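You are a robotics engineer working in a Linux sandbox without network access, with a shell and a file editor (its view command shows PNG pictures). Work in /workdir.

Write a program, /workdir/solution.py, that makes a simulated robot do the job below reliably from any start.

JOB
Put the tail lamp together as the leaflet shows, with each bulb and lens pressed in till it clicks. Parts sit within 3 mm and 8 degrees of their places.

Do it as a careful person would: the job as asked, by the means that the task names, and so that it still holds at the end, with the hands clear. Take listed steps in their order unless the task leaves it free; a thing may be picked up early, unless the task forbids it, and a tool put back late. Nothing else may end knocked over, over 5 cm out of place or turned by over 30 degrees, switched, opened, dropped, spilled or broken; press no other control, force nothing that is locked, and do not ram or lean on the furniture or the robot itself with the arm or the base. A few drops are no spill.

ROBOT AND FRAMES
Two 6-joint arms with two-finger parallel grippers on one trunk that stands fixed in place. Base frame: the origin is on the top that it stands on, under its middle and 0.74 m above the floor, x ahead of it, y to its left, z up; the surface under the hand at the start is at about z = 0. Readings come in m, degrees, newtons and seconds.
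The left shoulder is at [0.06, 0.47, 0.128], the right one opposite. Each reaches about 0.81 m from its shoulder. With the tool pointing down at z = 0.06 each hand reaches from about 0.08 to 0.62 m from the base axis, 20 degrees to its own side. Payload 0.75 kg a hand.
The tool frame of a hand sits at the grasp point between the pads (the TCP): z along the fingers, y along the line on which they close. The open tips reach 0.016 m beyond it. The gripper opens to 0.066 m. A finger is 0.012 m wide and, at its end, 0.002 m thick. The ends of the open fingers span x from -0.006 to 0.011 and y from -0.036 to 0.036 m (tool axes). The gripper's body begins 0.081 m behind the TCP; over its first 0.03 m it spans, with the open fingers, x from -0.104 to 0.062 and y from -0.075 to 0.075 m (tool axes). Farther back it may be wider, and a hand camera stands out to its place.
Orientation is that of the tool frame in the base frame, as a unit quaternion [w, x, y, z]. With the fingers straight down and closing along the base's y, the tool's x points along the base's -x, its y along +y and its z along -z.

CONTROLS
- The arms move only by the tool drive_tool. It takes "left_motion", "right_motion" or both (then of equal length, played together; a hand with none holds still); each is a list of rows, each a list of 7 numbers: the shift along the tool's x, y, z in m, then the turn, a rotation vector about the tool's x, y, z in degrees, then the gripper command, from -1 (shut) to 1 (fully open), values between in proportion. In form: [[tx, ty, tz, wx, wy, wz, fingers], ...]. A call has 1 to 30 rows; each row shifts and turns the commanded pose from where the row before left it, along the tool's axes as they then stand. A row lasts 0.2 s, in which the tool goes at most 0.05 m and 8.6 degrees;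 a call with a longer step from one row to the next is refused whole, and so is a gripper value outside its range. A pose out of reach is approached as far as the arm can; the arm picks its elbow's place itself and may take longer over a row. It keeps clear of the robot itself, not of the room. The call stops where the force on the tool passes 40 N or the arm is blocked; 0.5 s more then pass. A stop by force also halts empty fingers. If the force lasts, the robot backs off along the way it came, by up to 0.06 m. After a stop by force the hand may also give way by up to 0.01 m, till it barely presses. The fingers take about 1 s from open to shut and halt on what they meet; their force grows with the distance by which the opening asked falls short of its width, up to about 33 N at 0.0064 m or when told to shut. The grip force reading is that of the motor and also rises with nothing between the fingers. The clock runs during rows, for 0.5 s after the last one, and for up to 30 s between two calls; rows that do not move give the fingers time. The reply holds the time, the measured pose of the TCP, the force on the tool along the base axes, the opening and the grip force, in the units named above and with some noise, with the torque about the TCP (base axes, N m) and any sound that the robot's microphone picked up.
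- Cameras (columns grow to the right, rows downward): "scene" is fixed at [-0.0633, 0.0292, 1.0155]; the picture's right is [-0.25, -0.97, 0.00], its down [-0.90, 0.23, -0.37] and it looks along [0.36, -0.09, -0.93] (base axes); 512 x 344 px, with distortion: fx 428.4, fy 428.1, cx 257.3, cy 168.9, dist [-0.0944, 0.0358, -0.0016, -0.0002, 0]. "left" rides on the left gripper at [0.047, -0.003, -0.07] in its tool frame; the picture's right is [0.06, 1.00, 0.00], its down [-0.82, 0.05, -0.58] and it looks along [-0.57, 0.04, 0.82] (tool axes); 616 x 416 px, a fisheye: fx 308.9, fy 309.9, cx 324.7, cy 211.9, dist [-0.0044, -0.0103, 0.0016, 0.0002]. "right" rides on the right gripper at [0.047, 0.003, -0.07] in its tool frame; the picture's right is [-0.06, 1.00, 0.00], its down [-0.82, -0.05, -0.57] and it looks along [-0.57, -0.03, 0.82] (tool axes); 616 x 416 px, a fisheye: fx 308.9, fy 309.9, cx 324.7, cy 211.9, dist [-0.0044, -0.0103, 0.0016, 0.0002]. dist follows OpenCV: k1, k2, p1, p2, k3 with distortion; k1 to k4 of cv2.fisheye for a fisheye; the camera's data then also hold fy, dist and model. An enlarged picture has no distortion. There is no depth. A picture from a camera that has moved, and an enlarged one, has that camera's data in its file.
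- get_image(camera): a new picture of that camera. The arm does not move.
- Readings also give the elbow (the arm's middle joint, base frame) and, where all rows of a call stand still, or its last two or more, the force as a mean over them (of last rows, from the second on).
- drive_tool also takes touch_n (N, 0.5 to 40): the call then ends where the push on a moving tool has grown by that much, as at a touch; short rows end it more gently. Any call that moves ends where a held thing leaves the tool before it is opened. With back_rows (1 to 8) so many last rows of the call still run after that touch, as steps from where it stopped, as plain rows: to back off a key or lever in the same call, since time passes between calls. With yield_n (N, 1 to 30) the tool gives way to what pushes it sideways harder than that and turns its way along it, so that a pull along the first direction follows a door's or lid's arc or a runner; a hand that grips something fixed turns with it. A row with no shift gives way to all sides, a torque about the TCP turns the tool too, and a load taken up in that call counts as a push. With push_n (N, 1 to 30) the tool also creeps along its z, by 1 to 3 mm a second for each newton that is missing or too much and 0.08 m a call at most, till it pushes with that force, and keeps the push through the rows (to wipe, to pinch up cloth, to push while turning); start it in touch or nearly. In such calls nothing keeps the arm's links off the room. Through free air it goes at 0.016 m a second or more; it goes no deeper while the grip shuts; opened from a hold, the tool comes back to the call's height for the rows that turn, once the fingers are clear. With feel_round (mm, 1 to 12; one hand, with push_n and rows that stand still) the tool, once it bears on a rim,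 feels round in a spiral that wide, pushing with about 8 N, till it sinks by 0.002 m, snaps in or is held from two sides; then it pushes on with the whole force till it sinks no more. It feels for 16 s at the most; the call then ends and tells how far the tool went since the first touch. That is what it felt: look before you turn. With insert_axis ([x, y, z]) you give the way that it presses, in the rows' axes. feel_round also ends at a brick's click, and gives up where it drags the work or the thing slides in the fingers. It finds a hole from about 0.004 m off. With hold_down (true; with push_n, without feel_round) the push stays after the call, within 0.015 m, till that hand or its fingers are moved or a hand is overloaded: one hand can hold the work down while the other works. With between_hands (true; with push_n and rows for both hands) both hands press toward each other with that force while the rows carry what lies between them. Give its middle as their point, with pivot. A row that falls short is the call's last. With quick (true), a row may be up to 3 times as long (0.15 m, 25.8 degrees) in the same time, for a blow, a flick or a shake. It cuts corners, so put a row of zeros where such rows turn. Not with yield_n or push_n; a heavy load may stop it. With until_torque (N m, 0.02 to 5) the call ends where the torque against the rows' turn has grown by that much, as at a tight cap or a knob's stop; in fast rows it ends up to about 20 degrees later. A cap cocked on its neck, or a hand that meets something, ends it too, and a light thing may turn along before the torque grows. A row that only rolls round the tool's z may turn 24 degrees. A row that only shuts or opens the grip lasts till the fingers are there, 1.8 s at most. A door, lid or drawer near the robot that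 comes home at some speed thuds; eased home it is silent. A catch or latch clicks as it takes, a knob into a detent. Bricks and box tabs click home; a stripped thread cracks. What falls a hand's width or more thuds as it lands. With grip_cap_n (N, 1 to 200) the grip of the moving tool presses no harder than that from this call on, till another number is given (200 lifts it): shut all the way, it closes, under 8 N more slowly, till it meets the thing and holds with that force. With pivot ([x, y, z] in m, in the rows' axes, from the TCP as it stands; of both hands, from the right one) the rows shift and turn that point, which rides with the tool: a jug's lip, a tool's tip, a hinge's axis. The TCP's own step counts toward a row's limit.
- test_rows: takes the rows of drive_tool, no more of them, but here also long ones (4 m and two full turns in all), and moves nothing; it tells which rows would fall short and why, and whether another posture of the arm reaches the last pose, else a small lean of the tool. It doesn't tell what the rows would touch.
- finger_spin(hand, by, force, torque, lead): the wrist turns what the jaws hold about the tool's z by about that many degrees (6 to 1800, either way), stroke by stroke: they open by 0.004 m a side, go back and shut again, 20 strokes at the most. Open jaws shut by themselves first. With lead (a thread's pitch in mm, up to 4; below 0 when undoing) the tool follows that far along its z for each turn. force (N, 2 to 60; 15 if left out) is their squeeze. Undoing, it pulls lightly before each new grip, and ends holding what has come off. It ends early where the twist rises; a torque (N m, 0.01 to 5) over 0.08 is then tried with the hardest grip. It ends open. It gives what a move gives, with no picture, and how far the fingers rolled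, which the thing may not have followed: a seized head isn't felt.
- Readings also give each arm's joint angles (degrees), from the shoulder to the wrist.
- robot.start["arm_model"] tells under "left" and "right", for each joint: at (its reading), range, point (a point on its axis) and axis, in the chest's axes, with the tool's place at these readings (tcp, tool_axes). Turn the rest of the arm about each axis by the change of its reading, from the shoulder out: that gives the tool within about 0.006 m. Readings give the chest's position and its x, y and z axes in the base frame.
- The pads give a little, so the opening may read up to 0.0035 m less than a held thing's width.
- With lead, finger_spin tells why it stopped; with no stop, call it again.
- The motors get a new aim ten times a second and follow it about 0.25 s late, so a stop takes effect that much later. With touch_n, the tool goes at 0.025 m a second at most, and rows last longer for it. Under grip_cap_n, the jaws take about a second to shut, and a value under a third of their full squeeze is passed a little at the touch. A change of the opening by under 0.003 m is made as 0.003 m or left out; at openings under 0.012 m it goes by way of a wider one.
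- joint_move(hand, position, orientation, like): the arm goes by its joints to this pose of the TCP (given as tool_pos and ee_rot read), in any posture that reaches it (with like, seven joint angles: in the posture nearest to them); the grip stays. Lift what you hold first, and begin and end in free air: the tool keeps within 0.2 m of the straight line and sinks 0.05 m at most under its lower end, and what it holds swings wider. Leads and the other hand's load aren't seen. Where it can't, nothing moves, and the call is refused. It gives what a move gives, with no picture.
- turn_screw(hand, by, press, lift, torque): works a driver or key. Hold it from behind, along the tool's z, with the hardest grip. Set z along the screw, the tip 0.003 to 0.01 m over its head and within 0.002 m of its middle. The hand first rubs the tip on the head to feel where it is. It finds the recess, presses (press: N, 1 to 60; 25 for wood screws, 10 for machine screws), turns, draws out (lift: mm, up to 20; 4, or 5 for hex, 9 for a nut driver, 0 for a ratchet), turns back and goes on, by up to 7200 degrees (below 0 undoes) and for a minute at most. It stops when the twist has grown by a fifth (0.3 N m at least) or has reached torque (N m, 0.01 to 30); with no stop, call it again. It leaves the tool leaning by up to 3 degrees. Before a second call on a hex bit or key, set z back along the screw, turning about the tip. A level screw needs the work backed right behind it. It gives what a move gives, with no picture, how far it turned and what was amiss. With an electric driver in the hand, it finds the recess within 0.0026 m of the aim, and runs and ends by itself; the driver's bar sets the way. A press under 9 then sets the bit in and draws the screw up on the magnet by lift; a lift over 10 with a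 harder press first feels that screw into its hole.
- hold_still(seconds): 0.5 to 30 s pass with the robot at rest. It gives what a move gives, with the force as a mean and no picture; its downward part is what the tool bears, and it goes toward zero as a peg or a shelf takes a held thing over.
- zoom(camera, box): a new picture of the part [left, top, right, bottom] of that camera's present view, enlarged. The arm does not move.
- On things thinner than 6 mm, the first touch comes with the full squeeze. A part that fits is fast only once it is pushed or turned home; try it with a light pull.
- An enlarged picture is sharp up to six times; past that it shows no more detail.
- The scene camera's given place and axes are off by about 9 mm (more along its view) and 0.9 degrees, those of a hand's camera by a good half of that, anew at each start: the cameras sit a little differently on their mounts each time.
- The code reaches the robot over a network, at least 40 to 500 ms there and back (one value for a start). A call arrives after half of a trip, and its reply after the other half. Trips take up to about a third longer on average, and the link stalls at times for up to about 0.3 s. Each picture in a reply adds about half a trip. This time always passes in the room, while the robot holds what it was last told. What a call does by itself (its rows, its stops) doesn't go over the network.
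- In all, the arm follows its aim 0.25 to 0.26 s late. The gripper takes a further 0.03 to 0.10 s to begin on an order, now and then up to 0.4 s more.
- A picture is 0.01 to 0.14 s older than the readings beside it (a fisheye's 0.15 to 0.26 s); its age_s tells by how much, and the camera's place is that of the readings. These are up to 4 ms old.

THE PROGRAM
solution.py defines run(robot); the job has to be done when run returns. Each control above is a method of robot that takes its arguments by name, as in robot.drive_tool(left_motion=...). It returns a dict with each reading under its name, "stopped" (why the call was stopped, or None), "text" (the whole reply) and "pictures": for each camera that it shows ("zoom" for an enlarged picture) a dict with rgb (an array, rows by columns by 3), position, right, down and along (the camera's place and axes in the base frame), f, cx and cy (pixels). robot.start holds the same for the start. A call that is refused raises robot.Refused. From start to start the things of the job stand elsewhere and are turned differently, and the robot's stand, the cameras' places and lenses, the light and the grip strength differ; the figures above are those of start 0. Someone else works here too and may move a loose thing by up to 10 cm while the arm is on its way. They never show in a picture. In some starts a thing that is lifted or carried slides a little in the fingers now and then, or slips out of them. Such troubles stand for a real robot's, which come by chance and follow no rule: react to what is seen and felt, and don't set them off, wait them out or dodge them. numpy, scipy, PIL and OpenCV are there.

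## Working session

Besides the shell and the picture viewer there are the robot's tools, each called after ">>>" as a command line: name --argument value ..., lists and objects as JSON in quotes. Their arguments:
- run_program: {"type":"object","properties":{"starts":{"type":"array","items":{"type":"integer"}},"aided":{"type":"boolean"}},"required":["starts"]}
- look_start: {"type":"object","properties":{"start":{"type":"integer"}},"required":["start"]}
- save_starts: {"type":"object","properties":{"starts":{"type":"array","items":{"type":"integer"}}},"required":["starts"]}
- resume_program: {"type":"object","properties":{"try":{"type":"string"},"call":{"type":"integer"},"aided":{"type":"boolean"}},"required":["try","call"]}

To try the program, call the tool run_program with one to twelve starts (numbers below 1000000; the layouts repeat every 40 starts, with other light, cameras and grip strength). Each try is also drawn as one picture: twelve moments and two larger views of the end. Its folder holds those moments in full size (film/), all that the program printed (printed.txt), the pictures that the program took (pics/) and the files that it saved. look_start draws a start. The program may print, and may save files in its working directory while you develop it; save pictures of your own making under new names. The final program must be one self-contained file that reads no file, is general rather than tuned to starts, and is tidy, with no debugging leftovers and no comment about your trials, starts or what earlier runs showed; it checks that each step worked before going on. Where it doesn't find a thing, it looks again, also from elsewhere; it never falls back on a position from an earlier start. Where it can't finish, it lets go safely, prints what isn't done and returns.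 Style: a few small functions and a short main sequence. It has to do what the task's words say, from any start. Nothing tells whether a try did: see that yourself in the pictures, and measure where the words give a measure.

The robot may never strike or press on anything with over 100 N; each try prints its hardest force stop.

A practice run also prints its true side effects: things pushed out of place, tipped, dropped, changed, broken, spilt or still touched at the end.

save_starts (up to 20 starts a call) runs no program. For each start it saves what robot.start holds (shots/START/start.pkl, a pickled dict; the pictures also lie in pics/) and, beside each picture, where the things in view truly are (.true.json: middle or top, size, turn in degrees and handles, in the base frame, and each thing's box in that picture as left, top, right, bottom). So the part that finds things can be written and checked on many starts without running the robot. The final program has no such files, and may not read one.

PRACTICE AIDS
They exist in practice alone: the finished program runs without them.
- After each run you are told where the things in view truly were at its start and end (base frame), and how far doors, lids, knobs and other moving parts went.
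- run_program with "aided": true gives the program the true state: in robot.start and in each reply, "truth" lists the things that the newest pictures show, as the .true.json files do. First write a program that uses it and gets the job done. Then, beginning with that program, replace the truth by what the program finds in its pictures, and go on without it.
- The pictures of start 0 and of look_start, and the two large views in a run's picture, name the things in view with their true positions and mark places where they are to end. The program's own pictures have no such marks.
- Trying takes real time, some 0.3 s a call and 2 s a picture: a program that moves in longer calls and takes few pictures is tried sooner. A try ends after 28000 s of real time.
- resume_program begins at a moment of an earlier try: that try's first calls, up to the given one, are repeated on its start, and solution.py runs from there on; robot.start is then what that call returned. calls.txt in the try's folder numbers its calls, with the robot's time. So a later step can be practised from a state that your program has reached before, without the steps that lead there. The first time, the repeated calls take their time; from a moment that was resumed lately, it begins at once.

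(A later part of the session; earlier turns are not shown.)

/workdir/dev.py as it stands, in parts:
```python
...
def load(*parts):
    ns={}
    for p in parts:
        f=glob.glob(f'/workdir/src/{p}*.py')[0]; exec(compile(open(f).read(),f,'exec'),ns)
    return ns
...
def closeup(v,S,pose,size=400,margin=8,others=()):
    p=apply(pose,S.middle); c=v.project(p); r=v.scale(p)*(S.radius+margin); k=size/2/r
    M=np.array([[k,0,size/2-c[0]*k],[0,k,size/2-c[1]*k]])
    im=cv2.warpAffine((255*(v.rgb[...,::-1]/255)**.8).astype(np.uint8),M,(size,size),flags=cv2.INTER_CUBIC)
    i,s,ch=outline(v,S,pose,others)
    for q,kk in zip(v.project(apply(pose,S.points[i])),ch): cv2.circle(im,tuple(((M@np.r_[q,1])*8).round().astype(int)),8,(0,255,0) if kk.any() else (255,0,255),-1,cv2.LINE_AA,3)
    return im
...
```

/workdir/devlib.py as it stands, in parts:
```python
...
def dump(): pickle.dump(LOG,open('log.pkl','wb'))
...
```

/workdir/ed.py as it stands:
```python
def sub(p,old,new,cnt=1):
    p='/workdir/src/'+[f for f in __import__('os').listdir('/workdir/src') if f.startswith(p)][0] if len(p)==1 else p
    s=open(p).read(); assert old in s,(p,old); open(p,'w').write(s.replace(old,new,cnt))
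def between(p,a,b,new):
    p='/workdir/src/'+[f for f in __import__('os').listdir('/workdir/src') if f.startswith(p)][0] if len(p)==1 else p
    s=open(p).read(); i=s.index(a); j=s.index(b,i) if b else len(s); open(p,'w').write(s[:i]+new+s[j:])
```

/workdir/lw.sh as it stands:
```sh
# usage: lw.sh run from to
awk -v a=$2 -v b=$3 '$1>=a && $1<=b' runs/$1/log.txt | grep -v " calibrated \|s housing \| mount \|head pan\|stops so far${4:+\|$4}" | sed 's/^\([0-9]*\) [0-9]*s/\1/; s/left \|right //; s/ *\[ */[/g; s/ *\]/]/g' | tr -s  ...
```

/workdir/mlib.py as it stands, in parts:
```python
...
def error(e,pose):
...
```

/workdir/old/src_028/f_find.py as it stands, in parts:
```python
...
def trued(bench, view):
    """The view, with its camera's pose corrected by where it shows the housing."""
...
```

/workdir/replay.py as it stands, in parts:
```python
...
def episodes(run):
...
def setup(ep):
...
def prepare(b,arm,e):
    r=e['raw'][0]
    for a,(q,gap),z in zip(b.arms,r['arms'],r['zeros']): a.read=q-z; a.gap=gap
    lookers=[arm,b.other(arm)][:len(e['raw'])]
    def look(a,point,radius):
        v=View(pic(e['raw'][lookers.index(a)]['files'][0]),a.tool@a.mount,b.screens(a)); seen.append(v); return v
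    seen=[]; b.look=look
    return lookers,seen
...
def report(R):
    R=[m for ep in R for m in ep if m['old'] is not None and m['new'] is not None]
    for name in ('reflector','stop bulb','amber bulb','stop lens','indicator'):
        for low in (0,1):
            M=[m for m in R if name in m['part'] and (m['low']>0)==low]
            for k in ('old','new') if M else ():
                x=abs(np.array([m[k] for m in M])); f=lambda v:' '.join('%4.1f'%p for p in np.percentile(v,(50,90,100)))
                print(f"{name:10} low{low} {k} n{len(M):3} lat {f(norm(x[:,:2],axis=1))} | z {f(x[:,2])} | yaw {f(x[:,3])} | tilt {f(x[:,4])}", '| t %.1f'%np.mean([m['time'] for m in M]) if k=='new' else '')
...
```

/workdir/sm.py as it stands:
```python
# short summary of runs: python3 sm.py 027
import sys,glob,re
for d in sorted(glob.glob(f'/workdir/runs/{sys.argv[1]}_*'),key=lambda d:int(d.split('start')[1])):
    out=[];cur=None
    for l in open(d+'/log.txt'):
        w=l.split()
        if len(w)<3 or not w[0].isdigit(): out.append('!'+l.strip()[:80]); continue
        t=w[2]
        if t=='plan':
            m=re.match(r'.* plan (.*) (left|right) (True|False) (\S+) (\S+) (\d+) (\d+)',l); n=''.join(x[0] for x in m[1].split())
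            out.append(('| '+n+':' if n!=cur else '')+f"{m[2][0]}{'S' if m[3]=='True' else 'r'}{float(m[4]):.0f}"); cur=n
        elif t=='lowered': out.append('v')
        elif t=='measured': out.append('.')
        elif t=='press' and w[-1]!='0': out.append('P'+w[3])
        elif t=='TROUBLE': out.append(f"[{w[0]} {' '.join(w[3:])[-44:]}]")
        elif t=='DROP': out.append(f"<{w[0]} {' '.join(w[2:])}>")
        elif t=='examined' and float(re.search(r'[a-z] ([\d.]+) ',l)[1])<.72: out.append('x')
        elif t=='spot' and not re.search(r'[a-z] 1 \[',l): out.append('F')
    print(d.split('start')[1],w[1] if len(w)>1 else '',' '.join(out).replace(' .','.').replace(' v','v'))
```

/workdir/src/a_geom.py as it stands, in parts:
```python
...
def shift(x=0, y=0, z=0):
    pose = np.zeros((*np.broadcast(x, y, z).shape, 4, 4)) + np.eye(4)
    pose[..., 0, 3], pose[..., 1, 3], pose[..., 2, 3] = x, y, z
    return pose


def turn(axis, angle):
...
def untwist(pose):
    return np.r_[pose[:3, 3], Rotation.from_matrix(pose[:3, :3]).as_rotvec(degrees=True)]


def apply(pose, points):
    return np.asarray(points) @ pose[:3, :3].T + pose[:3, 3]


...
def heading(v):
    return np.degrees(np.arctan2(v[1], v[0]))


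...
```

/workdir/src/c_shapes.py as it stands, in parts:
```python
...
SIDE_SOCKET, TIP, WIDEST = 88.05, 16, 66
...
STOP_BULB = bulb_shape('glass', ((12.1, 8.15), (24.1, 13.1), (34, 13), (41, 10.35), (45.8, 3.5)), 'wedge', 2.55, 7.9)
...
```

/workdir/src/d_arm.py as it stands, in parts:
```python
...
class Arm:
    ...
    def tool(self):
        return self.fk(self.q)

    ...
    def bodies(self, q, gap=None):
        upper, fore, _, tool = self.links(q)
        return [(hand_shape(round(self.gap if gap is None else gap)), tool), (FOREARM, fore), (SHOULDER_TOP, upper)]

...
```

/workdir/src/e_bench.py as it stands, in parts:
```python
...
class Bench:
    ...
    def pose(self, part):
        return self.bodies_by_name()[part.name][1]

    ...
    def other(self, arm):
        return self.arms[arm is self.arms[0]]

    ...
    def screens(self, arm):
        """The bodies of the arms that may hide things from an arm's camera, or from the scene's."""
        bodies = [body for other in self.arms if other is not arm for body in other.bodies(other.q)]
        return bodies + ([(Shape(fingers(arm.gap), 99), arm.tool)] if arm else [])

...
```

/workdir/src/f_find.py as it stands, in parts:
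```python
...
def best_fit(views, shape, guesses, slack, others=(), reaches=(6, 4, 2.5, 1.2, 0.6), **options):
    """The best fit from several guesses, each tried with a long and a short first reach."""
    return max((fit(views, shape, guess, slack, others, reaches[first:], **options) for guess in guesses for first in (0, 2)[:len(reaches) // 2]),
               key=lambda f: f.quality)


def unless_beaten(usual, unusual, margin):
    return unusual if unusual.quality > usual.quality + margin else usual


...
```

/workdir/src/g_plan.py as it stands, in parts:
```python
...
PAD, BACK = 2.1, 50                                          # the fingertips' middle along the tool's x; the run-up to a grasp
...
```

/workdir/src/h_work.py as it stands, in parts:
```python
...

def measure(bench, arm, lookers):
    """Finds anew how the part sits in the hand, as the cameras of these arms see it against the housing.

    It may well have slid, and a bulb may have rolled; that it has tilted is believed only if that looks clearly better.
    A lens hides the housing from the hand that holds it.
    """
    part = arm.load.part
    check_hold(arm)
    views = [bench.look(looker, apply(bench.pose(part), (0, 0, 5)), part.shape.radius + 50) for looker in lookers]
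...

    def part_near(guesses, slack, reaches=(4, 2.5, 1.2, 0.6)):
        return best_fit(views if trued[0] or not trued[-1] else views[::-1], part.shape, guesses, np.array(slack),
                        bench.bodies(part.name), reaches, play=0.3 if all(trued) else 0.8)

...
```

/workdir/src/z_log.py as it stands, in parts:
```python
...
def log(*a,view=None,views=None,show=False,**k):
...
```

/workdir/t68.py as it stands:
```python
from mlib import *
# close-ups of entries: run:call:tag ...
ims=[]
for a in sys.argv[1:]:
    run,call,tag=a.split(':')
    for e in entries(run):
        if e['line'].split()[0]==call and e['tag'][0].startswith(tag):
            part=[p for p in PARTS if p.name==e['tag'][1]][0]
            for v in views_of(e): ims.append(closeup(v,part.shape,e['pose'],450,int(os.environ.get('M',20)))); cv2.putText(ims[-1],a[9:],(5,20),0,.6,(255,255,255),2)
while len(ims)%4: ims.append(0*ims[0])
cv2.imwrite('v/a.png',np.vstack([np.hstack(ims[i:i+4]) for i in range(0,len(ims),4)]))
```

```bash
cd /workdir && for r in 031 032 033 034; do python3 sm.py $r | tr '|' '\n' | grep "v.*v" | cut -c1-220 | sed "s/^/$r /"; done; W=200 sh lw.sh 034_start34 318 392 "told\|trued"
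```

```text
032  sb:lS19....v..v.....v....v. P20 
032  sl:rS0...v..v. P24 
033  lab:lr32 lS24..... [398 ft amber bulb sits too far askew in the hand] rS20......v..v.....v.....v.....v....v. [567 amber bulb the left amber bulb did not go in] lr36 lS27....v. P16 x x 
033  lab:lS20......v.....v. [277 ft amber bulb sits too far askew in the hand] lS17....v..v..v..v.....v. [367 ft amber bulb sits too far askew in the hand] lS18....v....v....v. P20 
033  sl:rS1......v....v. P24 
033  ril:rS1.......v.....v.....v. [825 the right indicator lens is not in its place] F rS0......v. P24
033  sb:lr27 lS16....v...v. P16 
033  rab:lS25......v.....v.....v.. [405 ht amber bulb sits too far askew in the hand] lS30...v. P16 
033  rab:lr27 rS24......v.....v. [326 ht amber bulb sits too far askew in the hand] rS25....v. P20 
033  sb:lr25 lS18...v..v..v..v. P16 
033  sl:rr20 rS0.....v...v.....v.....v. P24 
033  lil:rS5......v.....v. P20 
033  lab:lS19.....v.....v.... [244 ft amber bulb sits too far askew in the hand] lS25...v. P12 
034  r:lS2...v...v. 
034  lab:lr198 [207 left amber bulb something is in the way] lS196 [221 left amber bulb something is in the way] lr207 [235 left amber bulb something is in the way] lr214 [249 left amber bulb something is in the way] lr212 [
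034  sb:lS28......v..v. P20 
034  sl:rS0......v. [363 stop lens the stop lens did not snap in] F lS0...v. P24 
318 pregrasp amber bulb 0.86 0.79[1.1 -2.9 1.2 -0.5 -0. 0.5]
324 gripped amber bulb 13.7 19.0[-1.6 -0.8 -0.7 0.4 -0.2 0.1]
330 knocked 0.74 0.85
330 measured amber bulb 0.85[-1. -2. 1.7 -4.4 2.7 -0.3][-1.9 85.4 72.9 -4.6 2.9 -0.2] TRUE[265. 68. 91.] 90.0 0[0.072, 0.11]
333 knocked 0.88 0.9
333 measured amber bulb 0.88[-0. 0. -0.4 0. 0. 0.][0.8 87.9 52. 0.1 -0.1 0.1] TRUE[267. 69. 70.] 90.0 6[0.05, 0.09]
339 knocked 0.84 0.85
339 measured amber bulb 0.84[0.1 -0.1 0.2 -0. 0. -1.5][-1.4 89.2 34.8 0.2 -0.1 -1.9] TRUE[264. 70. 53.] 90.0 6[0.033, 0.073]
345 knocked 0.84 0.86
345 measured amber bulb 0.84[-0.6 0. -0.3 0. 0. 1.5][0.3 87.7 34.7 -0.1 -0.2 1.6] TRUE[265. 69. 53.] 92.0 5[0.033, 0.073]
346 lowered[1.5, -5.3, 3.4][-1.7 -4.1 2.9]
348 knocked 0.83 0.89
348 measured amber bulb 0.83[0.4 -0.3 -0.1 0. 0. 0.][-1.4 84.4 26.4 -0.3 -0.7 -0.3] TRUE[264. 66. 45.] 91.0 9[0.025, 0.065]
355 knocked 0.85 0.84
355 measured amber bulb 0.85[-0. -0.1 0.2 0. 0. -3.][0.3 87.8 36.9 -0.1 -0.2 -3.] TRUE[266. 69. 55.] 91.0 9[0.035, 0.076]
356 lowered[-1.9, 1.0, 5.9][2.4 -3.5 7.5]
358 knocked 0.78 0.87
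358 measured amber bulb 0.87[-1.3 3.1 0.4 6.3 2.9 -4.5][1. 87.2 31.5 5.6 1.9 -5.1] TRUE[268. 67. 50.] 94.0 15[0.029, 0.071]
365 knocked 0.8 0.81
365 measured amber bulb 0.8[-0.1 -0.2 0. -0. 0. -6.][2.4 87.1 36.7 0.1 -0.1 -1.8] TRUE[268. 69. 56.] 104.0 11[0.035, 0.076]
371 knocked 0.79 0.84
371 measured amber bulb 0.79[-0.3 -0.3 -0.5 0. 0. -1.5][2.1 87.8 36.7 0.2 -0.1 2.8] TRUE[268. 70. 56.] 110.0 11[0.035, 0.076]
375 knocked 0.81 0.84
375 measured amber bulb 0.81[0.1 0.1 0.3 0. 0. 1.5][1.7 88.6 35.7 -0.3 -0.2 5.6] TRUE[268. 71. 55.] 111.0 11[0.034, 0.075]
376 lowered[2.1, -0.9, 6.5][1.8 -3.9 7.6]
378 knocked 0.81 0.85
378 measured amber bulb 0.81[0. -0.3 0.2 -0. 0. 0.][1.3 84.5 30.9 -1. -0.7 3.7] TRUE[267. 68. 50.] 111.0 17[0.029, 0.071]
385 knocked 0.78 0.81
385 measured amber bulb 0.78[0. 0.2 0.2 0. -0. -1.5][0.4 86.7 37.9 -0.5 -0. -5.5] TRUE[267. 70. 57.] 103.0 17[0.036, 0.078]
391 knocked 0.82 0.82
391 measured amber bulb 0.82[-0. -0.1 0.2 0. 0. -30.][-2.4 89.5 34.9 0. 0.2 -34.1] TRUE[264. 73. 54.] 105.0 17[0.033, 0.075]
391 TROUBLE amber bulb the left amber bulb sits too far askew in the handTraceback (most recent call last):
  File "/workdir/sm.py", line 19, in <module>
    print(d.split('start')[1],w[1] if len(w)>1 else '',' '.join(out).replace(' .','.').replace(' v','v'))
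                                          ^
NameError: name 'w' is not defined
```

```bash
cd /workdir && M=8 python3 t68.py 034_start34:330:measured 034_start34:333:measured 034_start34:345:measured 034_start34:385:measured
```

```text
(no output)
```

View /workdir/v/a.png

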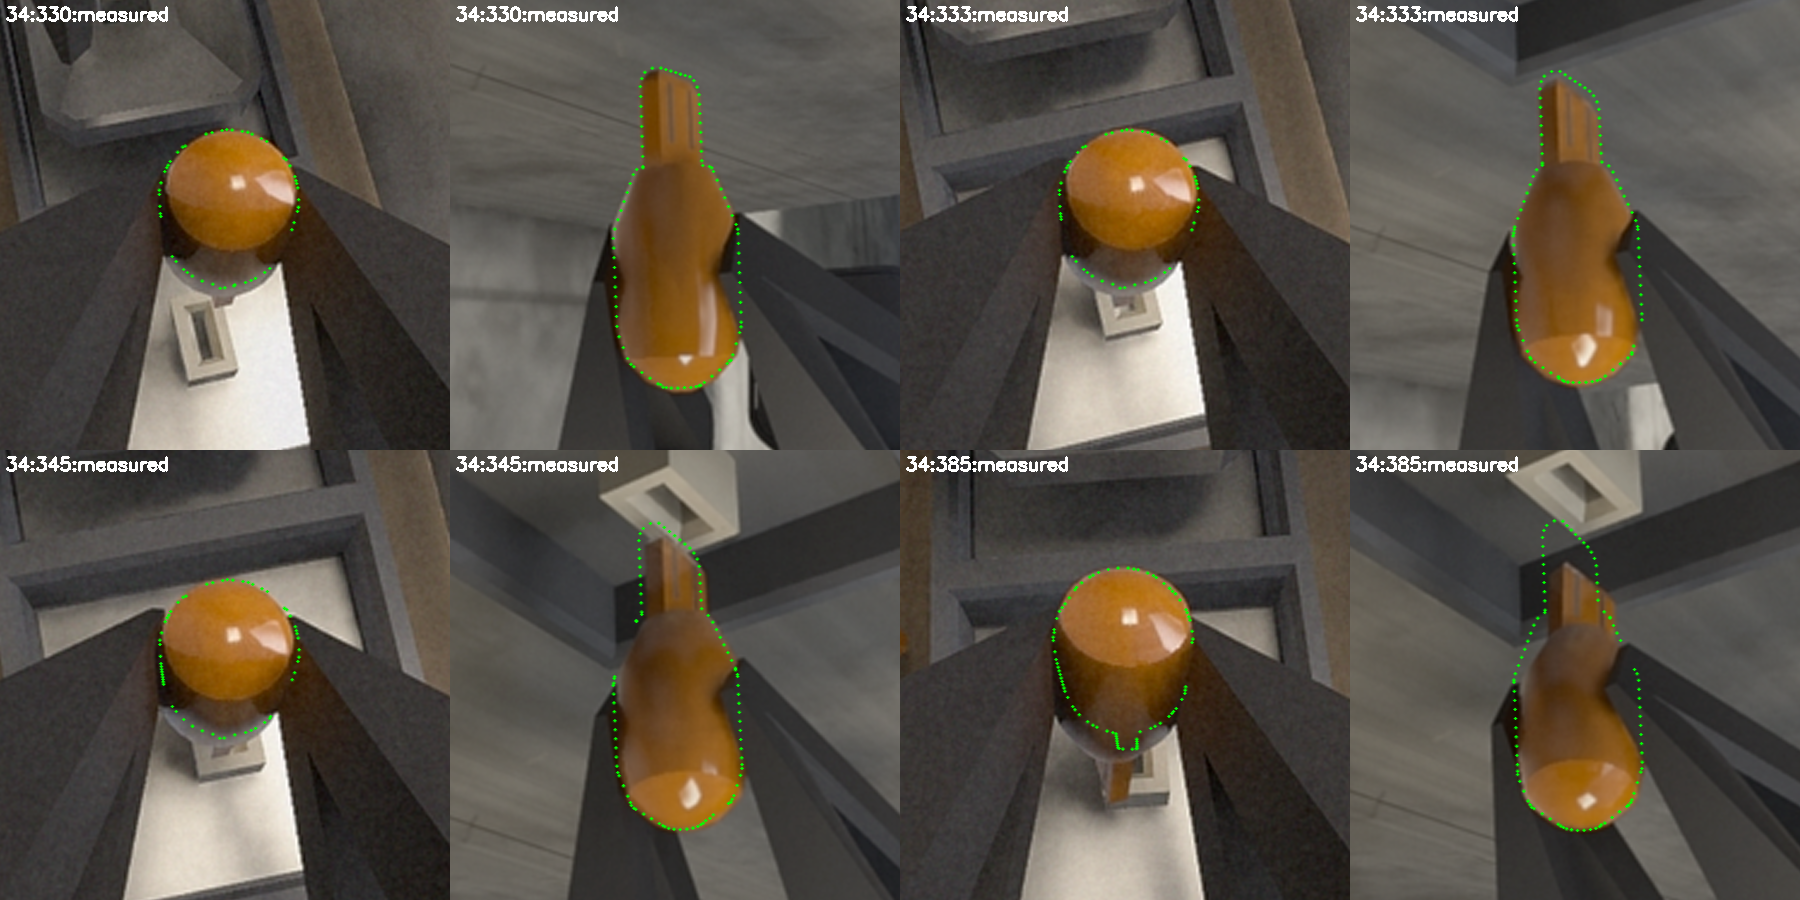

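```bash
cd /workdir && cat replay.py
```

```text
# python3 replay.py name 'run-glob' part-substring  -> replays measure() on recorded insertions
from mlib import *
from multiprocessing import Pool
def episodes(run):
    L=entries(run); ep=None; T=[]
    for e in L:
        t=e['tag'][0]
        if t=='plan': plan=e
        if t=='gripped': ep=dict(run=run,grip=e,plan=plan,ms=[],low=0); yield ep
        if t=='trued': T.append(e)
        if t=='lowered': ep['low']+=1
        if t=='measured':
            e['raw']=T[-len(e['views']):]; e['part']=[p for p in PARTS if p.name==e['tag'][1]][0]; e['low']=ep['low']; ep['ms'].append(e)
def setup(ep):
    b=bench_at(ep['grip'],3); arm=b.arms[ep['plan']['tag'][2]=='right']; part=ep['ms'][0]['part']
    x=[e for e in entries(ep['run']) if e['tag'][0]=='calibrated'][-1]['tag'][1]
    for a,own in zip(b.arms,x[:24].reshape(2,12)): a.usual_zero=own[:6]
    pose=inv(arm.tool)@ep['grip']['things'][part.name]
    src=Carry(0,arm,inv(pose),Grip(None,None,part.width,part.width+12),None,True)
    arm.load=Load(part,pose,src) if len(Load._fields)==3 else Load(part,pose,src,pose)
    for a in b.arms: a.zero=a.usual_zero
    return b,arm,part
def prepare(b,arm,e):
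    r=e['raw'][0]
    for a,(q,gap),z in zip(b.arms,r['arms'],r['zeros']): a.read=q-z; a.gap=gap
    lookers=[arm,b.other(arm)][:len(e['raw'])]
    def look(a,point,radius):
        v=View(pic(e['raw'][lookers.index(a)]['files'][0]),a.tool@a.mount,b.screens(a)); seen.append(v); return v
    seen=[]; b.look=look
    return lookers,seen
def replay(ep):
    if isinstance(ep,int): ep=eps[ep]
    b,arm,part=setup(ep); out=[]; logs=[]
    NS['log']=lambda *a,**k:logs.append(a)
    for e in ep['ms'][:int(os.environ.get('N',9))]:
        lookers,seen=prepare(b,arm,e); logs.clear(); t=time.time()
        blind=error(e,b.pose(part))
        try: pose=measure(b,arm,lookers)
        except Trouble: pose=b.pose(part)
        out.append(dict(run=ep['run'],call=int(e['line'].split()[0]),part=part.name,low=e['low'],old=error(e,e['pose']),new=error(e,pose),blind=blind,logs=[tuple(x) for x in logs],pose=pose,time=time.time()-t,views=[v.pose for v in seen]))
    return out
def report(R):
    R=[m for ep in R for m in ep if m['old'] is not None and m['new'] is not None]
    for name in ('reflector','stop bulb','amber bulb','stop lens','indicator'):
        for low in (0,1):
            M=[m for m in R if name in m['part'] and (m['low']>0)==low]
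            for k in ('old','new') if M else ():
                x=abs(np.array([m[k] for m in M])); f=lambda v:' '.join('%4.1f'%p for p in np.percentile(v,(50,90,100)))
                print(f"{name:10} low{low} {k} n{len(M):3} lat {f(norm(x[:,:2],axis=1))} | z {f(x[:,2])} | yaw {f(x[:,3])} | tilt {f(x[:,4])}", '| t %.1f'%np.mean([m['time'] for m in M]) if k=='new' else '')
if __name__=='__main__':
    eps=[ep for g in sys.argv[2].split(',') for run in sorted(glob.glob('runs/'+g)) for ep in list(episodes(run[5:])) if ep['ms'] and any(s in ep['ms'][0]['tag'][1] for s in sys.argv[3].split(','))]
    with Pool(2) as p: R=p.map(replay,range(len(eps)),1)
    pickle.dump(R,open(f'/tmp/replay_{sys.argv[1]}.pkl','wb')); report(R)
```

```bash
cd /workdir && python3 - <<'E'
s=open('replay.py').read()
s=s.replace("e['raw']=T[-len(e['views']):]; ","")
s=s.replace("""    r=e['raw'][0]
    for a,(q,gap),z in zip(b.arms,r['arms'],r['zeros']): a.read=q-z; a.gap=gap
    lookers=[arm,b.other(arm)][:len(e['raw'])]""","""    for a,(q,gap),z in zip(b.arms,e['arms'],e['zeros']): a.read=q-z; a.gap=gap
    lookers=[arm,b.other(arm)][:len(e['files'])]""")
s=s.replace("pic(e['raw'][lookers.index(a)]['files'][0])","pic(e['files'][lookers.index(a)])")
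s=s.replace("b,arm,part=setup(ep); out=[]; logs=[]","b,arm,part=setup(ep); out=[]; logs=[]; exec(os.environ.get('PATCH',''),NS)")
open('replay.py','w').write(s)
E
cat > rp.py <<'E'
# print replay details: python3 rp.py name [min error]
import pickle,sys,numpy as np
np.set_printoptions(precision=1,suppress=True,linewidth=200)
R=pickle.load(open(f'/tmp/replay_{sys.argv[1]}.pkl','rb')); lim=float(sys.argv[2]) if len(sys.argv)>2 else 0
for ep in R:
    for m in ep:
        if m['new'] is None or m['old'] is None: continue
        if max(abs(m['new'][4]),abs(m['old'][4]))>=lim:
            print(m['run'][2:].replace('_start',':'),m['call'],m['part'][:9],m['low'],'old',m['old'],'new',m['new'],[tuple(round(float(y),2) for y in x[1:3]) if x[0]=='knocked' else round(float(x[1]),2) for x in m['logs'] if x[0] in('knocked','trued')])
E
time N=12 python3 replay.py a '034_start34' "left amber"; python3 rp.py a
```

```text
amber bulb low0 old n 10 lat  0.9  1.4  1.7 | z  0.4  0.8  0.9 | yaw  0.3  2.0  2.6 | tilt  0.9  5.8  5.8 
amber bulb low0 new n 10 lat  0.8  1.2  1.4 | z  0.4  0.9  1.0 | yaw  0.7  1.5  1.8 | tilt  0.8  5.4  5.7 | t 6.0
amber bulb low1 old n  9 lat  2.2  3.3  3.5 | z  0.3  0.5  0.7 | yaw 15.4 17.6 18.5 | tilt 10.7 15.9 16.5 
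amber bulb low1 new n  9 lat  2.6  3.8  4.2 | z  0.3  0.6  0.6 | yaw 14.0 21.9 30.3 | tilt  8.4 13.3 13.8 | t 4.8
4:34 330 left ambe 0 old [-0.9 -1.1  0.6 -0.1  5.4] new [-0.9 -1.1  0.6 -0.1  5.4] [0.81, 0.82, (0.74, 0.85)]
4:34 333 left ambe 0 old [-1.2 -1.1  0.8  0.1 -5.8] new [-0.9 -0.4  0.9  0.2 -5.3] [0.75, 0.8, (0.86, 0.88)]
4:34 339 left ambe 0 old [-0.5 -0.9  0.6 -1.9 -5.7] new [-0.5 -0.5  0.5 -1.4 -5.7] [0.78, 0.78, (0.84, 0.84)]
4:34 345 left ambe 0 old [ 0.2 -1.2  0.6 -0.4 -4.8] new [ 0.4 -0.9  0.7 -0.  -4.5] [0.77, 0.77, (0.86, 0.82)]
4:34 348 left ambe 1 old [-0.6 -1.5  0.3 -1.3 -8.2] new [-0.2 -1.9  0.4 -1.4 -8.4] [0.77, 0.77, (0.82, 0.85)]
4:34 355 left ambe 1 old [-0.8 -1.2  0.7 -4.  -8.8] new [-0.9 -1.5  0.6 -6.9 -8.9] [0.74, 0.81, (0.84, 0.85)]
4:34 358 left ambe 2 old [-1.4 -1.6  0.2 -9.2 -9.1] new [ -1.6  -2.3  -0.1  -7.2 -11.5] [0.75, 0.8, (0.76, 0.87)]
4:34 365 left ambe 2 old [ -0.6  -1.9  -0.4 -15.8 -10.9] new [ -0.5  -2.    0.3 -14.   -8.3] [0.83, 0.81, (0.76, 0.83)]
4:34 371 left ambe 2 old [ -0.9  -2.2  -0.4 -17.2 -10.7] new [ -0.9  -2.4  -0.6 -19.9  -8.2] [0.83, 0.8, (0.78, 0.84)]
4:34 375 left ambe 2 old [ -1.4  -2.3  -0.4 -15.4 -10.7] new [ -1.1  -2.8  -0.4 -16.6  -8. ] [0.81, 0.79, (0.82, 0.84)]
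4:34 378 left ambe 3 old [ -1.   -3.1  -0.3 -17.3 -15.7] new [ -0.8  -3.6  -0.1 -18.7 -13.1] [0.84, 0.78, (0.81, 0.84)]
4:34 385 left ambe 3 old [ -1.6  -3.1  -0.2 -18.5 -16.5] new [ -1.7  -3.8  -0.2 -30.3 -13.8] [0.83, 0.79, (0.78, 0.81)]
4:34 426 left ambe 0 old [-0.1  0.5  0.9  0.   0.2] new [ 0.2 -0.7  1.   0.  -0.3] [0.8, 0.85, (0.86, 0.88)]
4:34 432 left ambe 0 old [-0.4  0.5 -0.1 -0.  -0.8] new [ 0.5 -0.8  0.2 -0.1 -0.5] [0.68, 0.83, (0.8, 0.73)]
4:34 438 left ambe 0 old [-0.3 -0.2  0.2  0.2 -0.8] new [-0.  -0.1  0.3 -1.3 -0.5] [0.79, 0.81, (0.84, 0.87)]
4:34 442 left ambe 0 old [-1.   0.   0.2 -2.6 -0.9] new [-0.6  0.2  0.2 -1.3 -0.8] [0.78, 0.82, (0.87, 0.87)]
4:34 448 left ambe 0 old [-0.2  0.7 -0.3 -1.7 -0.7] new [-0.4  0.6 -0.4 -1.8 -0.6] [0.77, 0.81, (0.89, 0.89)]
4:34 454 left ambe 0 old [-0.3  0.7 -0.2 -1.3 -0.8] new [-0.9  0.8 -0.1 -1.2 -0.8] [0.78, 0.82, (0.83, 0.85)]
4:34 457 left ambe 1 old [-1.1  0.2  0.2 -1.7 -0.2] new [-1.5  0.1  0.2 -1.7 -0.1] [0.82, 0.82, (0.86, 0.89)]
real	1m7.505s
user	1m34.909s
sys	0m8.577s
```

```bash
cd /workdir && python3 - <<'E'
s=open('replay.py').read()
s=s.replace("""def replay(ep):""","""_true_up=NS['true_up']
def cached_true_up(b,arm,view):
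    f=f"/tmp/tu/{view.key}.pkl"
    if os.path.exists(f):
        ok,arm.zero,q=pickle.load(open(f,'rb')); view.pose,view.arms=arm.tool@arm.mount,b.screens(arm); NS['log']('trued',q); return ok
    L=[]; old=NS['log']; NS['log']=lambda *a,**k:(L.append(a),old(*a,**k)); ok=_true_up(b,arm,view); NS['log']=old
    pickle.dump((ok,arm.zero,L[-1][1]),open(f,'wb')); return ok
NS['true_up']=cached_true_up; os.makedirs('/tmp/tu',exist_ok=True)
def replay(ep):""")
s=s.replace("seen.append(v); return v","v.key=e['files'][lookers.index(a)][14:].replace('/','_'); seen.append(v); return v")
open('replay.py','w').write(s)
E
(time N=9 python3 replay.py base '034_*,033_*' "amber") > /tmp/base.txt 2>&1; cat /tmp/base.txt;  python3 rp.py base 4
```

```text
Still running in the background as job /tmp/bash_jobs.1000/725d3be6dfaf (pid 11502).
```

```bash
cd /workdir && grep -H "do not hold\|leaves\|left the\|thud" runs/0[23]*/log.txt | sed 's/runs\///; s/\/log.txt//' | cut -c1-230 | head -40
```

```text
020_start13:112 221s told drive_tool ['head pan, tilt: [3.3, 62.4]', 'stopped in row 4 (left hand): the held thing left the tool; the commanded pose is now the measured one']
020_start13:112 221s TROUBLE reflector stopped in row 4 (left hand): the held thing left the tool; the commanded pose is now the measured one
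020_start8:126 249s told drive_tool ['stopped in row 3 (left hand): the held thing left the tool; the commanded pose is now the measured one']
020_start8:126 249s TROUBLE reflector stopped in row 3 (left hand): the held thing left the tool; the commanded pose is now the measured one
020_start8:235 394s TROUBLE reflector the fingers do not hold the reflector
020_start8:236 396s told drive_tool ['stopped in row 7 (left hand): the held thing left the tool; the commanded pose is now the measured one']
028_start20:162 379s told drive_tool ['heard: thud']
```

```bash
cat /tmp/bash_jobs.1000/725d3be6dfaf/stdout | cut -c1-170; cd /workdir; ls runs | cut -d_ -f1 | uniq -c | tail -15 | tr '\n' ' '
```

```text
amber bulb low0 old n200 lat  0.6  1.3  3.6 | z  0.4  0.9  4.0 | yaw  1.4 10.7 23.7 | tilt  0.8  2.4 13.5 
amber bulb low0 new n200 lat  0.6  1.2  2.5 | z  0.3  0.8  2.8 | yaw  1.0  2.3  4.7 | tilt  0.5  1.1  5.7 | t 5.0
amber bulb low1 old n 72 lat  0.7  2.1  2.8 | z  0.5  1.1  5.8 | yaw  2.5 22.2 44.7 | tilt  0.9  8.7 14.3 
amber bulb low1 new n 72 lat  0.6  1.9  5.4 | z  0.5  1.3  4.0 | yaw  1.3  7.0 27.5 | tilt  0.6  7.2 11.5 | t 4.6

real	11m8.877s
user	20m29.505s
sys	1m21.019s
4:34 330 left ambe 0 old [-0.9 -1.1  0.6 -0.1  5.4] new [-0.9 -1.1  0.6 -0.1  5.4] [0.81, 0.82, (0.74, 0.85)]
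4:34 333 left ambe 0 old [-1.2 -1.1  0.8  0.1 -5.8] new [-0.9 -0.4  0.9  0.2 -5.3] [0.75, 0.8, (0.86, 0.88)]
4:34 339 left ambe 0 old [-0.5 -0.9  0.6 -1.9 -5.7] new [-0.5 -0.5  0.5 -1.4 -5.7] [0.78, 0.78, (0.84, 0.84)]
4:34 345 left ambe 0 old [ 0.2 -1.2  0.6 -0.4 -4.8] new [ 0.4 -0.9  0.7 -0.  -4.5] [0.77, 0.77, (0.86, 0.82)]
4:34 348 left ambe 1 old [-0.6 -1.5  0.3 -1.3 -8.2] new [-0.2 -1.9  0.4 -1.4 -8.4] [0.77, 0.77, (0.82, 0.85)]
4:34 355 left ambe 1 old [-0.8 -1.2  0.7 -4.  -8.8] new [-0.9 -1.5  0.6 -6.9 -8.9] [0.74, 0.81, (0.84, 0.85)]
4:34 358 left ambe 2 old [-1.4 -1.6  0.2 -9.2 -9.1] new [ -1.6  -2.3  -0.1  -7.2 -11.5] [0.75, 0.8, (0.76, 0.87)]
4:34 365 left ambe 2 old [ -0.6  -1.9  -0.4 -15.8 -10.9] new [ -0.5  -2.    0.3 -14.   -8.3] [0.83, 0.81, (0.76, 0.83)]
4:34 371 left ambe 2 old [ -0.9  -2.2  -0.4 -17.2 -10.7] new [ -0.9  -2.4  -0.6 -19.9  -8.2] [0.83, 0.8, (0.78, 0.84)]
3:14 266 left ambe 1 old [-1.9 -1.2  0.4  5.5 -8.7] new [-1.3 -1.6  0.1 -9.9 -2. ] [0.81, 0.82, (0.81, 0.85)]
3:14 329 left ambe 1 old [-0.1  1.   0.5  6.1 -0.3] new [-0.5 -0.6  0.3  0.4  6.8] [0.8, 0.84, (0.84, 0.87)]
3:14 332 left ambe 2 old [ 0.2  0.5  0.9  4.3 -0.2] new [-0.7 -1.7  0.5 -0.1  7.2] [0.77, 0.81, (0.82, 0.88)]
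3:14 337 left ambe 2 old [ 0.3  0.9  1.1  4.6 -2.6] new [-0.6 -1.   1.  -0.   6.9] [0.77, 0.84, (0.82, 0.88)]
3:14 340 left ambe 3 old [0.3 0.8 0.5 3.5 1.3] new [-0.9 -1.7  0.2 -1.2  8.5] [0.77, 0.8, (0.84, 0.88)]
3:14 432 left ambe 2 old [-0.1  0.2  0.4  6.3  2.7] new [-0.5 -1.6  0.4 -3.1  4.6] [0.81, 0.83, (0.82, 0.86)]
3:17 330 right amb 0 old [-0.5 -0.3  1.6  2.4  4.3] new [-0.7 -0.3  0.  -0.1 -0.4] [0.75, 0.61, (0.75, 0.75)]
3:24 266 right amb 0 old [  0.4   2.9   1.4 -11.9   5.8] new [ 0.1  2.5  1.4 -1.   0.3] [0.8, 0.74, (0.79, 0.78)]
3:24 277 right amb 0 old [  0.7   2.    0.6 -17.5  -6.8] new [-0.2  0.2  0.8  1.6 -4.5] [0.85, 0.75, (0.69, 0.87)]
3:24 283 right amb 0 old [  0.6   2.8   1.3 -19.6  -5. ] new [-0.8  0.3  1.4  1.3 -4.3] [0.86, 0.76, (0.85, 0.86)]
3:24 289 right amb 0 old [  0.8   2.2   0.3 -22.2 -12.3] new [-0.4 -0.8  0.9  0.5 -4.7] [0.8, 0.78, (0.84, 0.87)]
3:24 295 right amb 0 old [  0.    1.5   0.2 -23.7 -13.5] new [-0.9 -0.3  0.8  1.1 -5.2] [0.82, 0.79, (0.85, 0.88)]
3:24 298 right amb 1 old [  0.3   2.8   0.5 -22.5 -14.3] new [-0.2  1.5  0.6  0.5 -8.6] [0.86, 0.76, (0.8, 0.83)]
3:24 305 right amb 1 old [  0.8   1.2   0.7 -23.1 -12. ] new [ 0.  -0.8  0.9  2.1 -3.4] [0.85, 0.79, (0.75, 0.85)]
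3:24 311 right amb 1 old [  1.1   2.6   1.  -23.8  -9.9] new [-0.2 -0.3  1.2  2.8 -4.4] [0.88, 0.77, (0.86, 0.83)]
3:28 198 left ambe 0 old [-0.8 -0.7 -0.4  1.7 -5.8] new [-0.2  0.2 -0.1 -0.6  0.6] [0.86, 0.78, (0.83, 0.81)]
3:28 207 left ambe 1 old [-2.8  0.3 -0.4  2.7 -6.3] new [ -2.3  -0.   -4.  -21.6   0.4] [0.82, 0.78, (0.79, 0.78)]
3:28 213 left ambe 1 old [-0.9  0.1  0.3  3.9 -5.6] new [ -1.4  -0.   -0.7 -27.5  -3.7] [0.88, 0.78, (0.76, 0.86)]
3:28 219 left ambe 1 old [ -2.3  -0.8  -1.1 -19.2  -1.9] new [ -3.3  -0.5  -2.  -19.8  -5. ] [0.88, 0.78, (0.81, 0.84)]
3:31 600 right amb 1 old [ -1.8   1.1  -1.2 -41.1   8.2] new [-4.3  3.2  1.3 -1.3  1.5] [0.51, 0.75, (0.43, 0.43)]
3:7 398 left ambe 0 old [-0.1 -0.9  0.2 19.2  4.7] new [-0.4  0.4  0.2  0.3  0.3] [0.7, 0.73, (0.87, 0.88)]
     12 020       2 021       2 022       2 023      12 024       1 025       1 026       1 027      12 028       1 029       1 030       1 031       1 032      12 033      12 034 
```

```bash
cd /workdir && W=170 sh lw.sh 028_start20 150 172; W=170 sh lw.sh 020_start13 100 114;  W=170 sh lw.sh 020_start8 118 128; ls runs/028_start20; cat runs/028_start20/printed.txt | head -20
```

```text
151 spot stop bulb 5[(0.63, 37), (0.44, 53), (0.41, 45), (0.4, 45), (0.4, 60)]
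154 examined stop bulb 0.6 0[282.5 -1.3 39.8][0.3 0.9 -0.4] TRUE[349. 68. 58.] 45.0 112[0.036, 0.081]
162 told drive_tool['heard: thud']
163 spot stop bulb 1[]
165 spot stop bulb 1[]
167 spot stop bulb 1[]
169 spot stop bulb 5[]
171 spot stop bulb 5[(0.62, 109), (0.62, 113), (0.5, 97), (0.48, 101), (0.42, 95)]
104 gripped reflector 42.2 18.8[-1. -0.2 -0. -0.2 0. 0.3]
107 trued 0.83[-0. 0.2 -0.5 -0.1 0.1 0.]
107 measured reflector 0.92[0.4 0.4 -2.2 0.1 -0.9 -0.3][-4.6 -0.2 48.2 0.1 -1. -0.4] TRUE[311. 30. 61.] 90.0 1[0.047, 0.074]
111 trued 0.81[-0.1 -0.3 -0.4 -0.1 0. 0.]
111 measured reflector 0.91[-0.1 0.3 -3.8 -0.2 0.8 0.1][-1.1 0. 45.9 -0.1 0.9 0.1] TRUE[314. 30. 59.] 90.0 1[0.045, 0.072]
112 TROUBLE reflector stopped in row 4 (hand): the held thing left the tool; the commanded pose is now the measured one
119 pregrasp reflector 0.98 0.98[-0.2 -0.7 0.2 -0.1 -0.1 -0.]
122 gripped reflector 42.3 18.7[-0.9 0.3 0.2 -0.1 0. -0.1]
125 trued 0.89[0.1 -0.5 0.1 0.1 -0.1 -0.1]
125 measured reflector 0.94[-0. 0.4 -5.4 0.3 0.1 0.2][-2.8 -0. 46.1 0.4 -0. -0.5] TRUE[312. 30. 59.] 89.0 1[0.045, 0.072]
126 told drive_tool['stopped in row 3 (hand): the held thing left the tool; the commanded pose is now the measured one']
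126 TROUBLE reflector stopped in row 3 (hand): the held thing left the tool; the commanded pose is now the measured one
calls.txt
film
film.png
log.pkl
log.txt
pics
printed.txt
solution.py
```

```bash
cd /workdir && cat > t75.py <<'E'
# overlay of upright vs tilted hypotheses for one measure: run call
import replay; from replay import *
run,call=sys.argv[1],int(sys.argv[2]); exec(os.environ.get('PATCH',''),NS)
ep=[ep for ep in list(episodes(run)) if any(int(e['line'].split()[0])==call for e in ep['ms'])][0]
b,arm,part=setup(ep); F=[]; ub=NS['unless_beaten']
NS['unless_beaten']=lambda a,c,m:(F.append((a,c)),ub(a,c,m))[1]
for e in ep['ms']:
    lookers,seen=prepare(b,arm,e); prior=b.pose(part); measure(b,arm,lookers)
    if int(e['line'].split()[0])==call: break
ims=[]
for f in F[-1]:
    print(round(f.quality,2),untwist(inv(prior)@f.pose),error(e,f.pose))
    for v in seen: ims.append(closeup(v,part.shape,f.pose,700,6,[*v.arms,*b.bodies(part.name)]))
cv2.imwrite('v/a.png',np.vstack([np.hstack(ims[:2]),np.hstack(ims[2:])]))
E
python3 t75.py 034_start34 330
```

```text
0.74 [-0.98 -0.3   1.72  0.31  0.08 -0.25] [-0.31 -0.07  0.55  0.13  0.36]
0.85 [-2.45 -2.72  1.88 -4.03  2.75 -0.57] [-0.9  -1.06  0.65 -0.08  5.42]
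```

View /workdir/v/a.png

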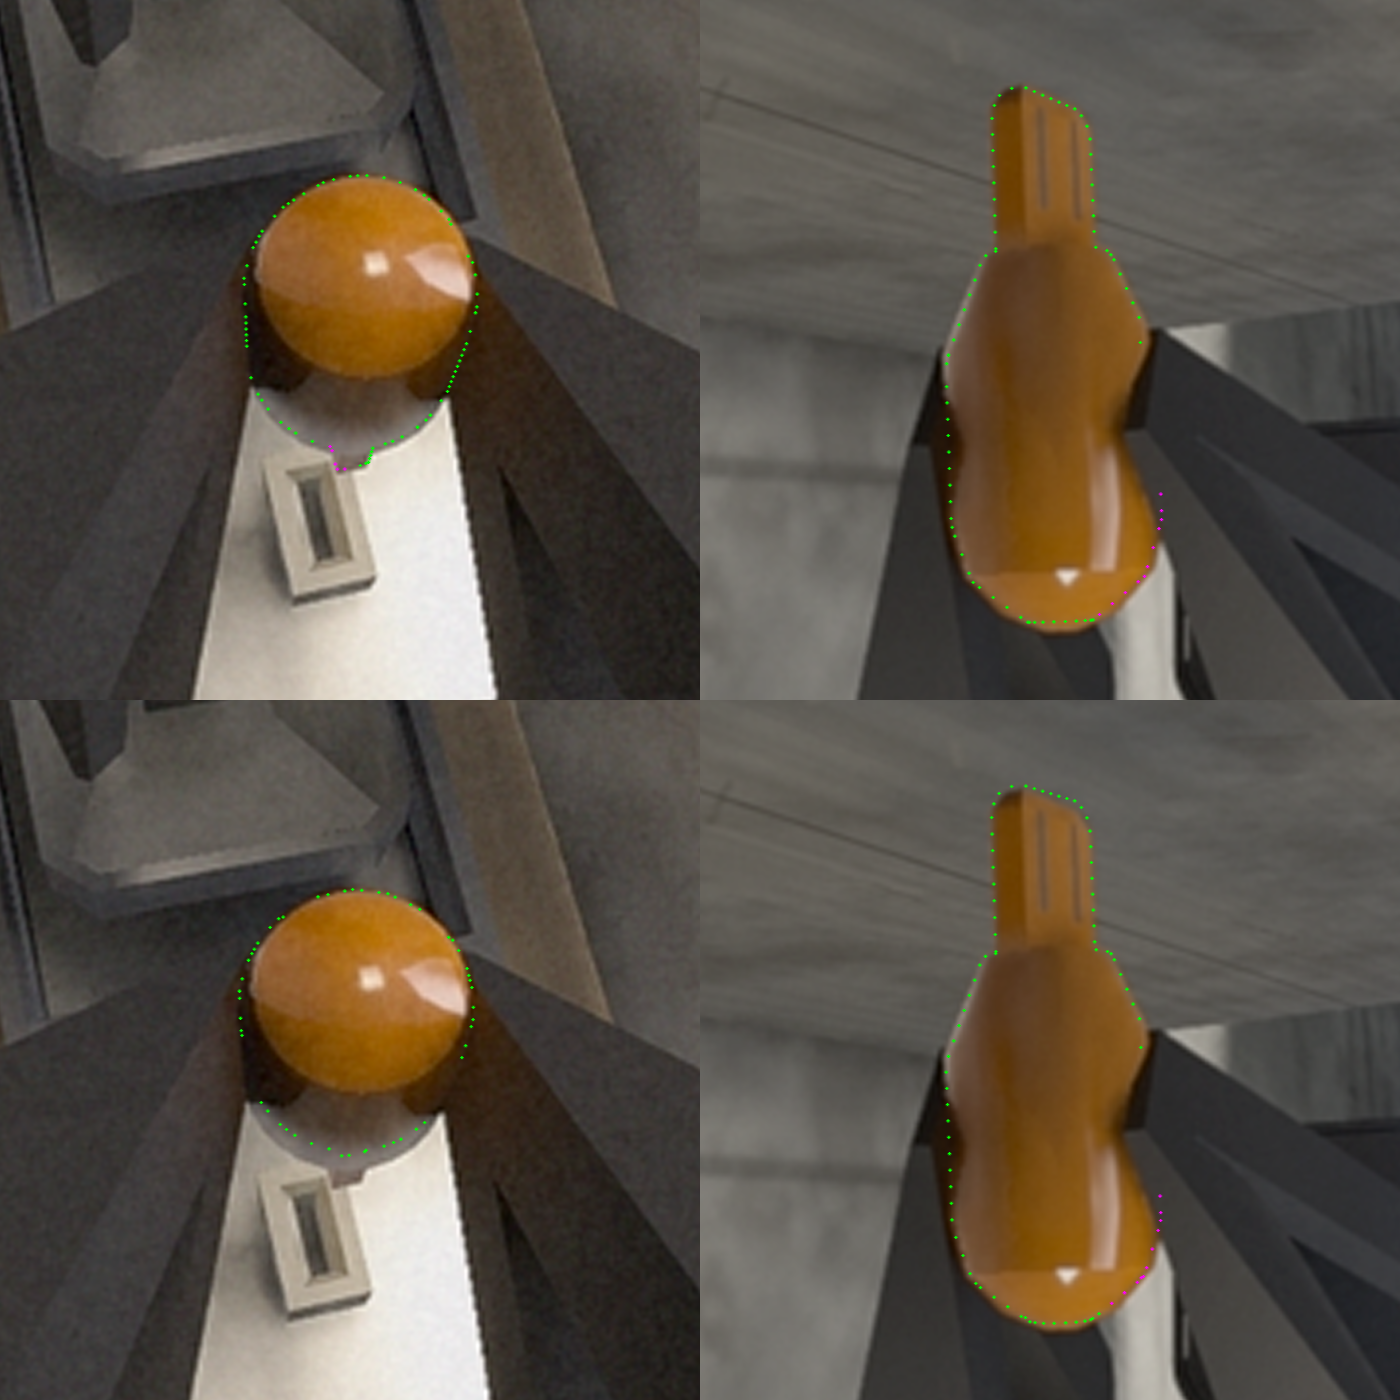

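```bash
cd /workdir && python3 - <<'E'
from ed import *
between('h','''    def part_near(guesses, slack, reaches=(4, 2.5, 1.2, 0.6)):''','''    log('knocked\'''','''    def part_near(guesses, slack, reaches=(4, 2.5, 1.2, 0.6), axes=None):
        return best_fit(views if trued[0] or not trued[-1] else views[::-1], part.shape, guesses, np.array(slack),
                        bench.bodies(part.name), reaches, axes=axes, play=0.3 if all(trued) else 0.8)

    pose, slack = bench.pose(part), (1, 1, 2, 2, 2, 4) if part.shape is STOP_BULB else (1, 1, 2, 0.05, 0.05, 0.05)
    found = part_near(shift(z=range(5, -21, -5)) @ pose, slack)
    if part.shape is STOP_BULB:
        found = unless_beaten(found, part_near(found.pose @ turn('z', (-35, -22, -11, 11, 22, 35)), slack, (2.5, 1.2, 0.6)), 0.03)
    pinch = shift(*apply(arm.tool, (PAD, 0, TIP - 3))) @ turn('z', heading(arm.tool[:, 1]) - 90)
    tilted = part_near([pose, *pinch @ turn('y', TILTS) @ inv(pinch) @ found.pose], TSLACK, (6, 4, 2.5, 1.2, 0.6), pinch)
''')
sub('h','def measure(','TILTS, TSLACK = (-10, 0, 10), (3, 1, 3, 3, 8, 4)\ndef measure(')
E
sed -i 's/^    with Pool(2) as p: R=p.map(replay/    if os.environ.get("ONLY"): eps=[ep for ep in eps if any(ep["run"].endswith(x) for x in os.environ["ONLY"].split(","))]\n&/' replay.py
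export ONLY=4_start34,3_start14,3_start24,3_start28,4_start21,3_start7,4_start38,3_start17
python3 - <<'E'
import pickle,os,replay
R=pickle.load(open('/tmp/replay_base.pkl','rb')); replay.report([ep for ep in R if any(ep[0]['run'].endswith(x) for x in os.environ['ONLY'].split(','))])
E
time N=9 python3 replay.py a '034_*,033_*' "amber" | grep new;  PATCH="LOOKS['floor']=(2,0)" N=9 python3 replay.py b '034_*,033_*' "amber" | grep new
```

```text
amber bulb low0 old n106 lat  0.7  1.6  3.6 | z  0.5  1.2  4.0 | yaw  1.7 13.7 23.7 | tilt  0.9  4.5 13.5 
amber bulb low0 new n106 lat  0.7  1.2  2.5 | z  0.4  0.9  2.8 | yaw  1.0  2.4  4.7 | tilt  0.4  1.1  5.7 | t 5.0
amber bulb low1 old n 46 lat  0.9  2.3  2.8 | z  0.6  1.4  5.8 | yaw  4.4 18.2 39.0 | tilt  1.8  9.5 14.3 
amber bulb low1 new n 46 lat  1.0  2.1  3.4 | z  0.5  1.9  4.0 | yaw  1.5 12.0 27.5 | tilt  1.2  8.4 11.5 | t 4.4
amber bulb low0 new n106 lat  0.7  1.3  2.8 | z  0.4  1.0  2.8 | yaw  1.0  2.7 21.8 | tilt  0.4  1.1 14.2 | t 2.3
amber bulb low1 new n 46 lat  0.8  2.2  3.7 | z  0.5  1.7  4.0 | yaw  1.5  9.6 23.1 | tilt  0.6  7.8 13.2 | t 2.2
amber bulb low0 new n106 lat  0.6  1.3  2.7 | z  0.4  1.0  2.5 | yaw  1.0  2.6  4.2 | tilt  0.4  1.0  9.2 | t 2.3
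amber bulb low1 new n 46 lat  0.8  1.7  2.0 | z  0.5  1.0  2.2 | yaw  1.1  4.0  8.4 | tilt  0.9  7.1 10.1 | t 2.2
real	2m57.276s
user	5m22.755s
sys	0m17.351s
```

```bash
cd /workdir && python3 - <<'E'
import pickle,numpy as np
np.set_printoptions(precision=1,suppress=True,linewidth=200)
for ep in pickle.load(open('/tmp/replay_b.pkl','rb')):
    for m in ep:
        if m['new'] is not None and abs(m['new'][4])>3: print(m['run'][2:].replace('_start',':'),m['call'],m['low'],'new',m['new'],[tuple(round(float(y),2) for y in x[1:3]) if x[0]=='knocked' else round(float(x[1]),2) for x in m['logs'] if x[0] in('knocked','trued')])
E
```

```text
4:34 348 1 new [ 0.1 -1.1  0.1 -0.9 -3.9] [0.77, 0.77, (0.85, 0.85)]
4:34 355 1 new [-0.3 -0.5  0.7 -0.5 -3.9] [0.74, 0.81, (0.83, 0.86)]
4:34 358 2 new [ -0.5  -1.9   0.1  -1.  -10.1] [0.75, 0.8, (0.82, 0.84)]
3:14 329 1 new [-0.7 -0.6  0.4 -1.2  6.8] [0.8, 0.84, (0.84, 0.88)]
3:14 332 2 new [-0.6 -1.3  0.6 -1.7  7.2] [0.77, 0.81, (0.83, 0.91)]
3:14 337 2 new [-0.7 -1.   1.   0.   6.8] [0.77, 0.84, (0.82, 0.9)]
3:14 340 3 new [-0.8 -1.5  0.3 -1.2  8.5] [0.77, 0.8, (0.85, 0.9)]
3:14 412 1 new [-0.3 -0.9 -0.1  0.7  3.3] [0.77, 0.83, (0.82, 0.86)]
3:14 432 2 new [-0.5 -1.5  0.5 -3.1  4.6] [0.81, 0.83, (0.84, 0.87)]
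3:24 277 0 new [ 0.8  1.5  0.7 -2.6 -7.2] [0.85, 0.75, (0.83, 0.86)]
3:24 283 0 new [-0.4  1.2  1.2 -0.1 -8.8] [0.86, 0.76, (0.81, 0.87)]
3:24 289 0 new [ 0.2  0.1  1.7 -1.1 -9.2] [0.8, 0.78, (0.79, 0.85)]
3:24 295 0 new [-0.8 -0.5  0.7  1.2 -4.3] [0.82, 0.79, (0.81, 0.91)]
3:24 298 1 new [-1.   0.4  0.4  0.6 -7.7] [0.86, 0.76, (0.85, 0.84)]
3:24 305 1 new [-0.2 -0.3  0.9  0.3 -7. ] [0.85, 0.79, (0.83, 0.86)]
3:24 311 1 new [-0.  -0.2  2.2  4.2 -8.1] [0.88, 0.77, (0.79, 0.87)]
```

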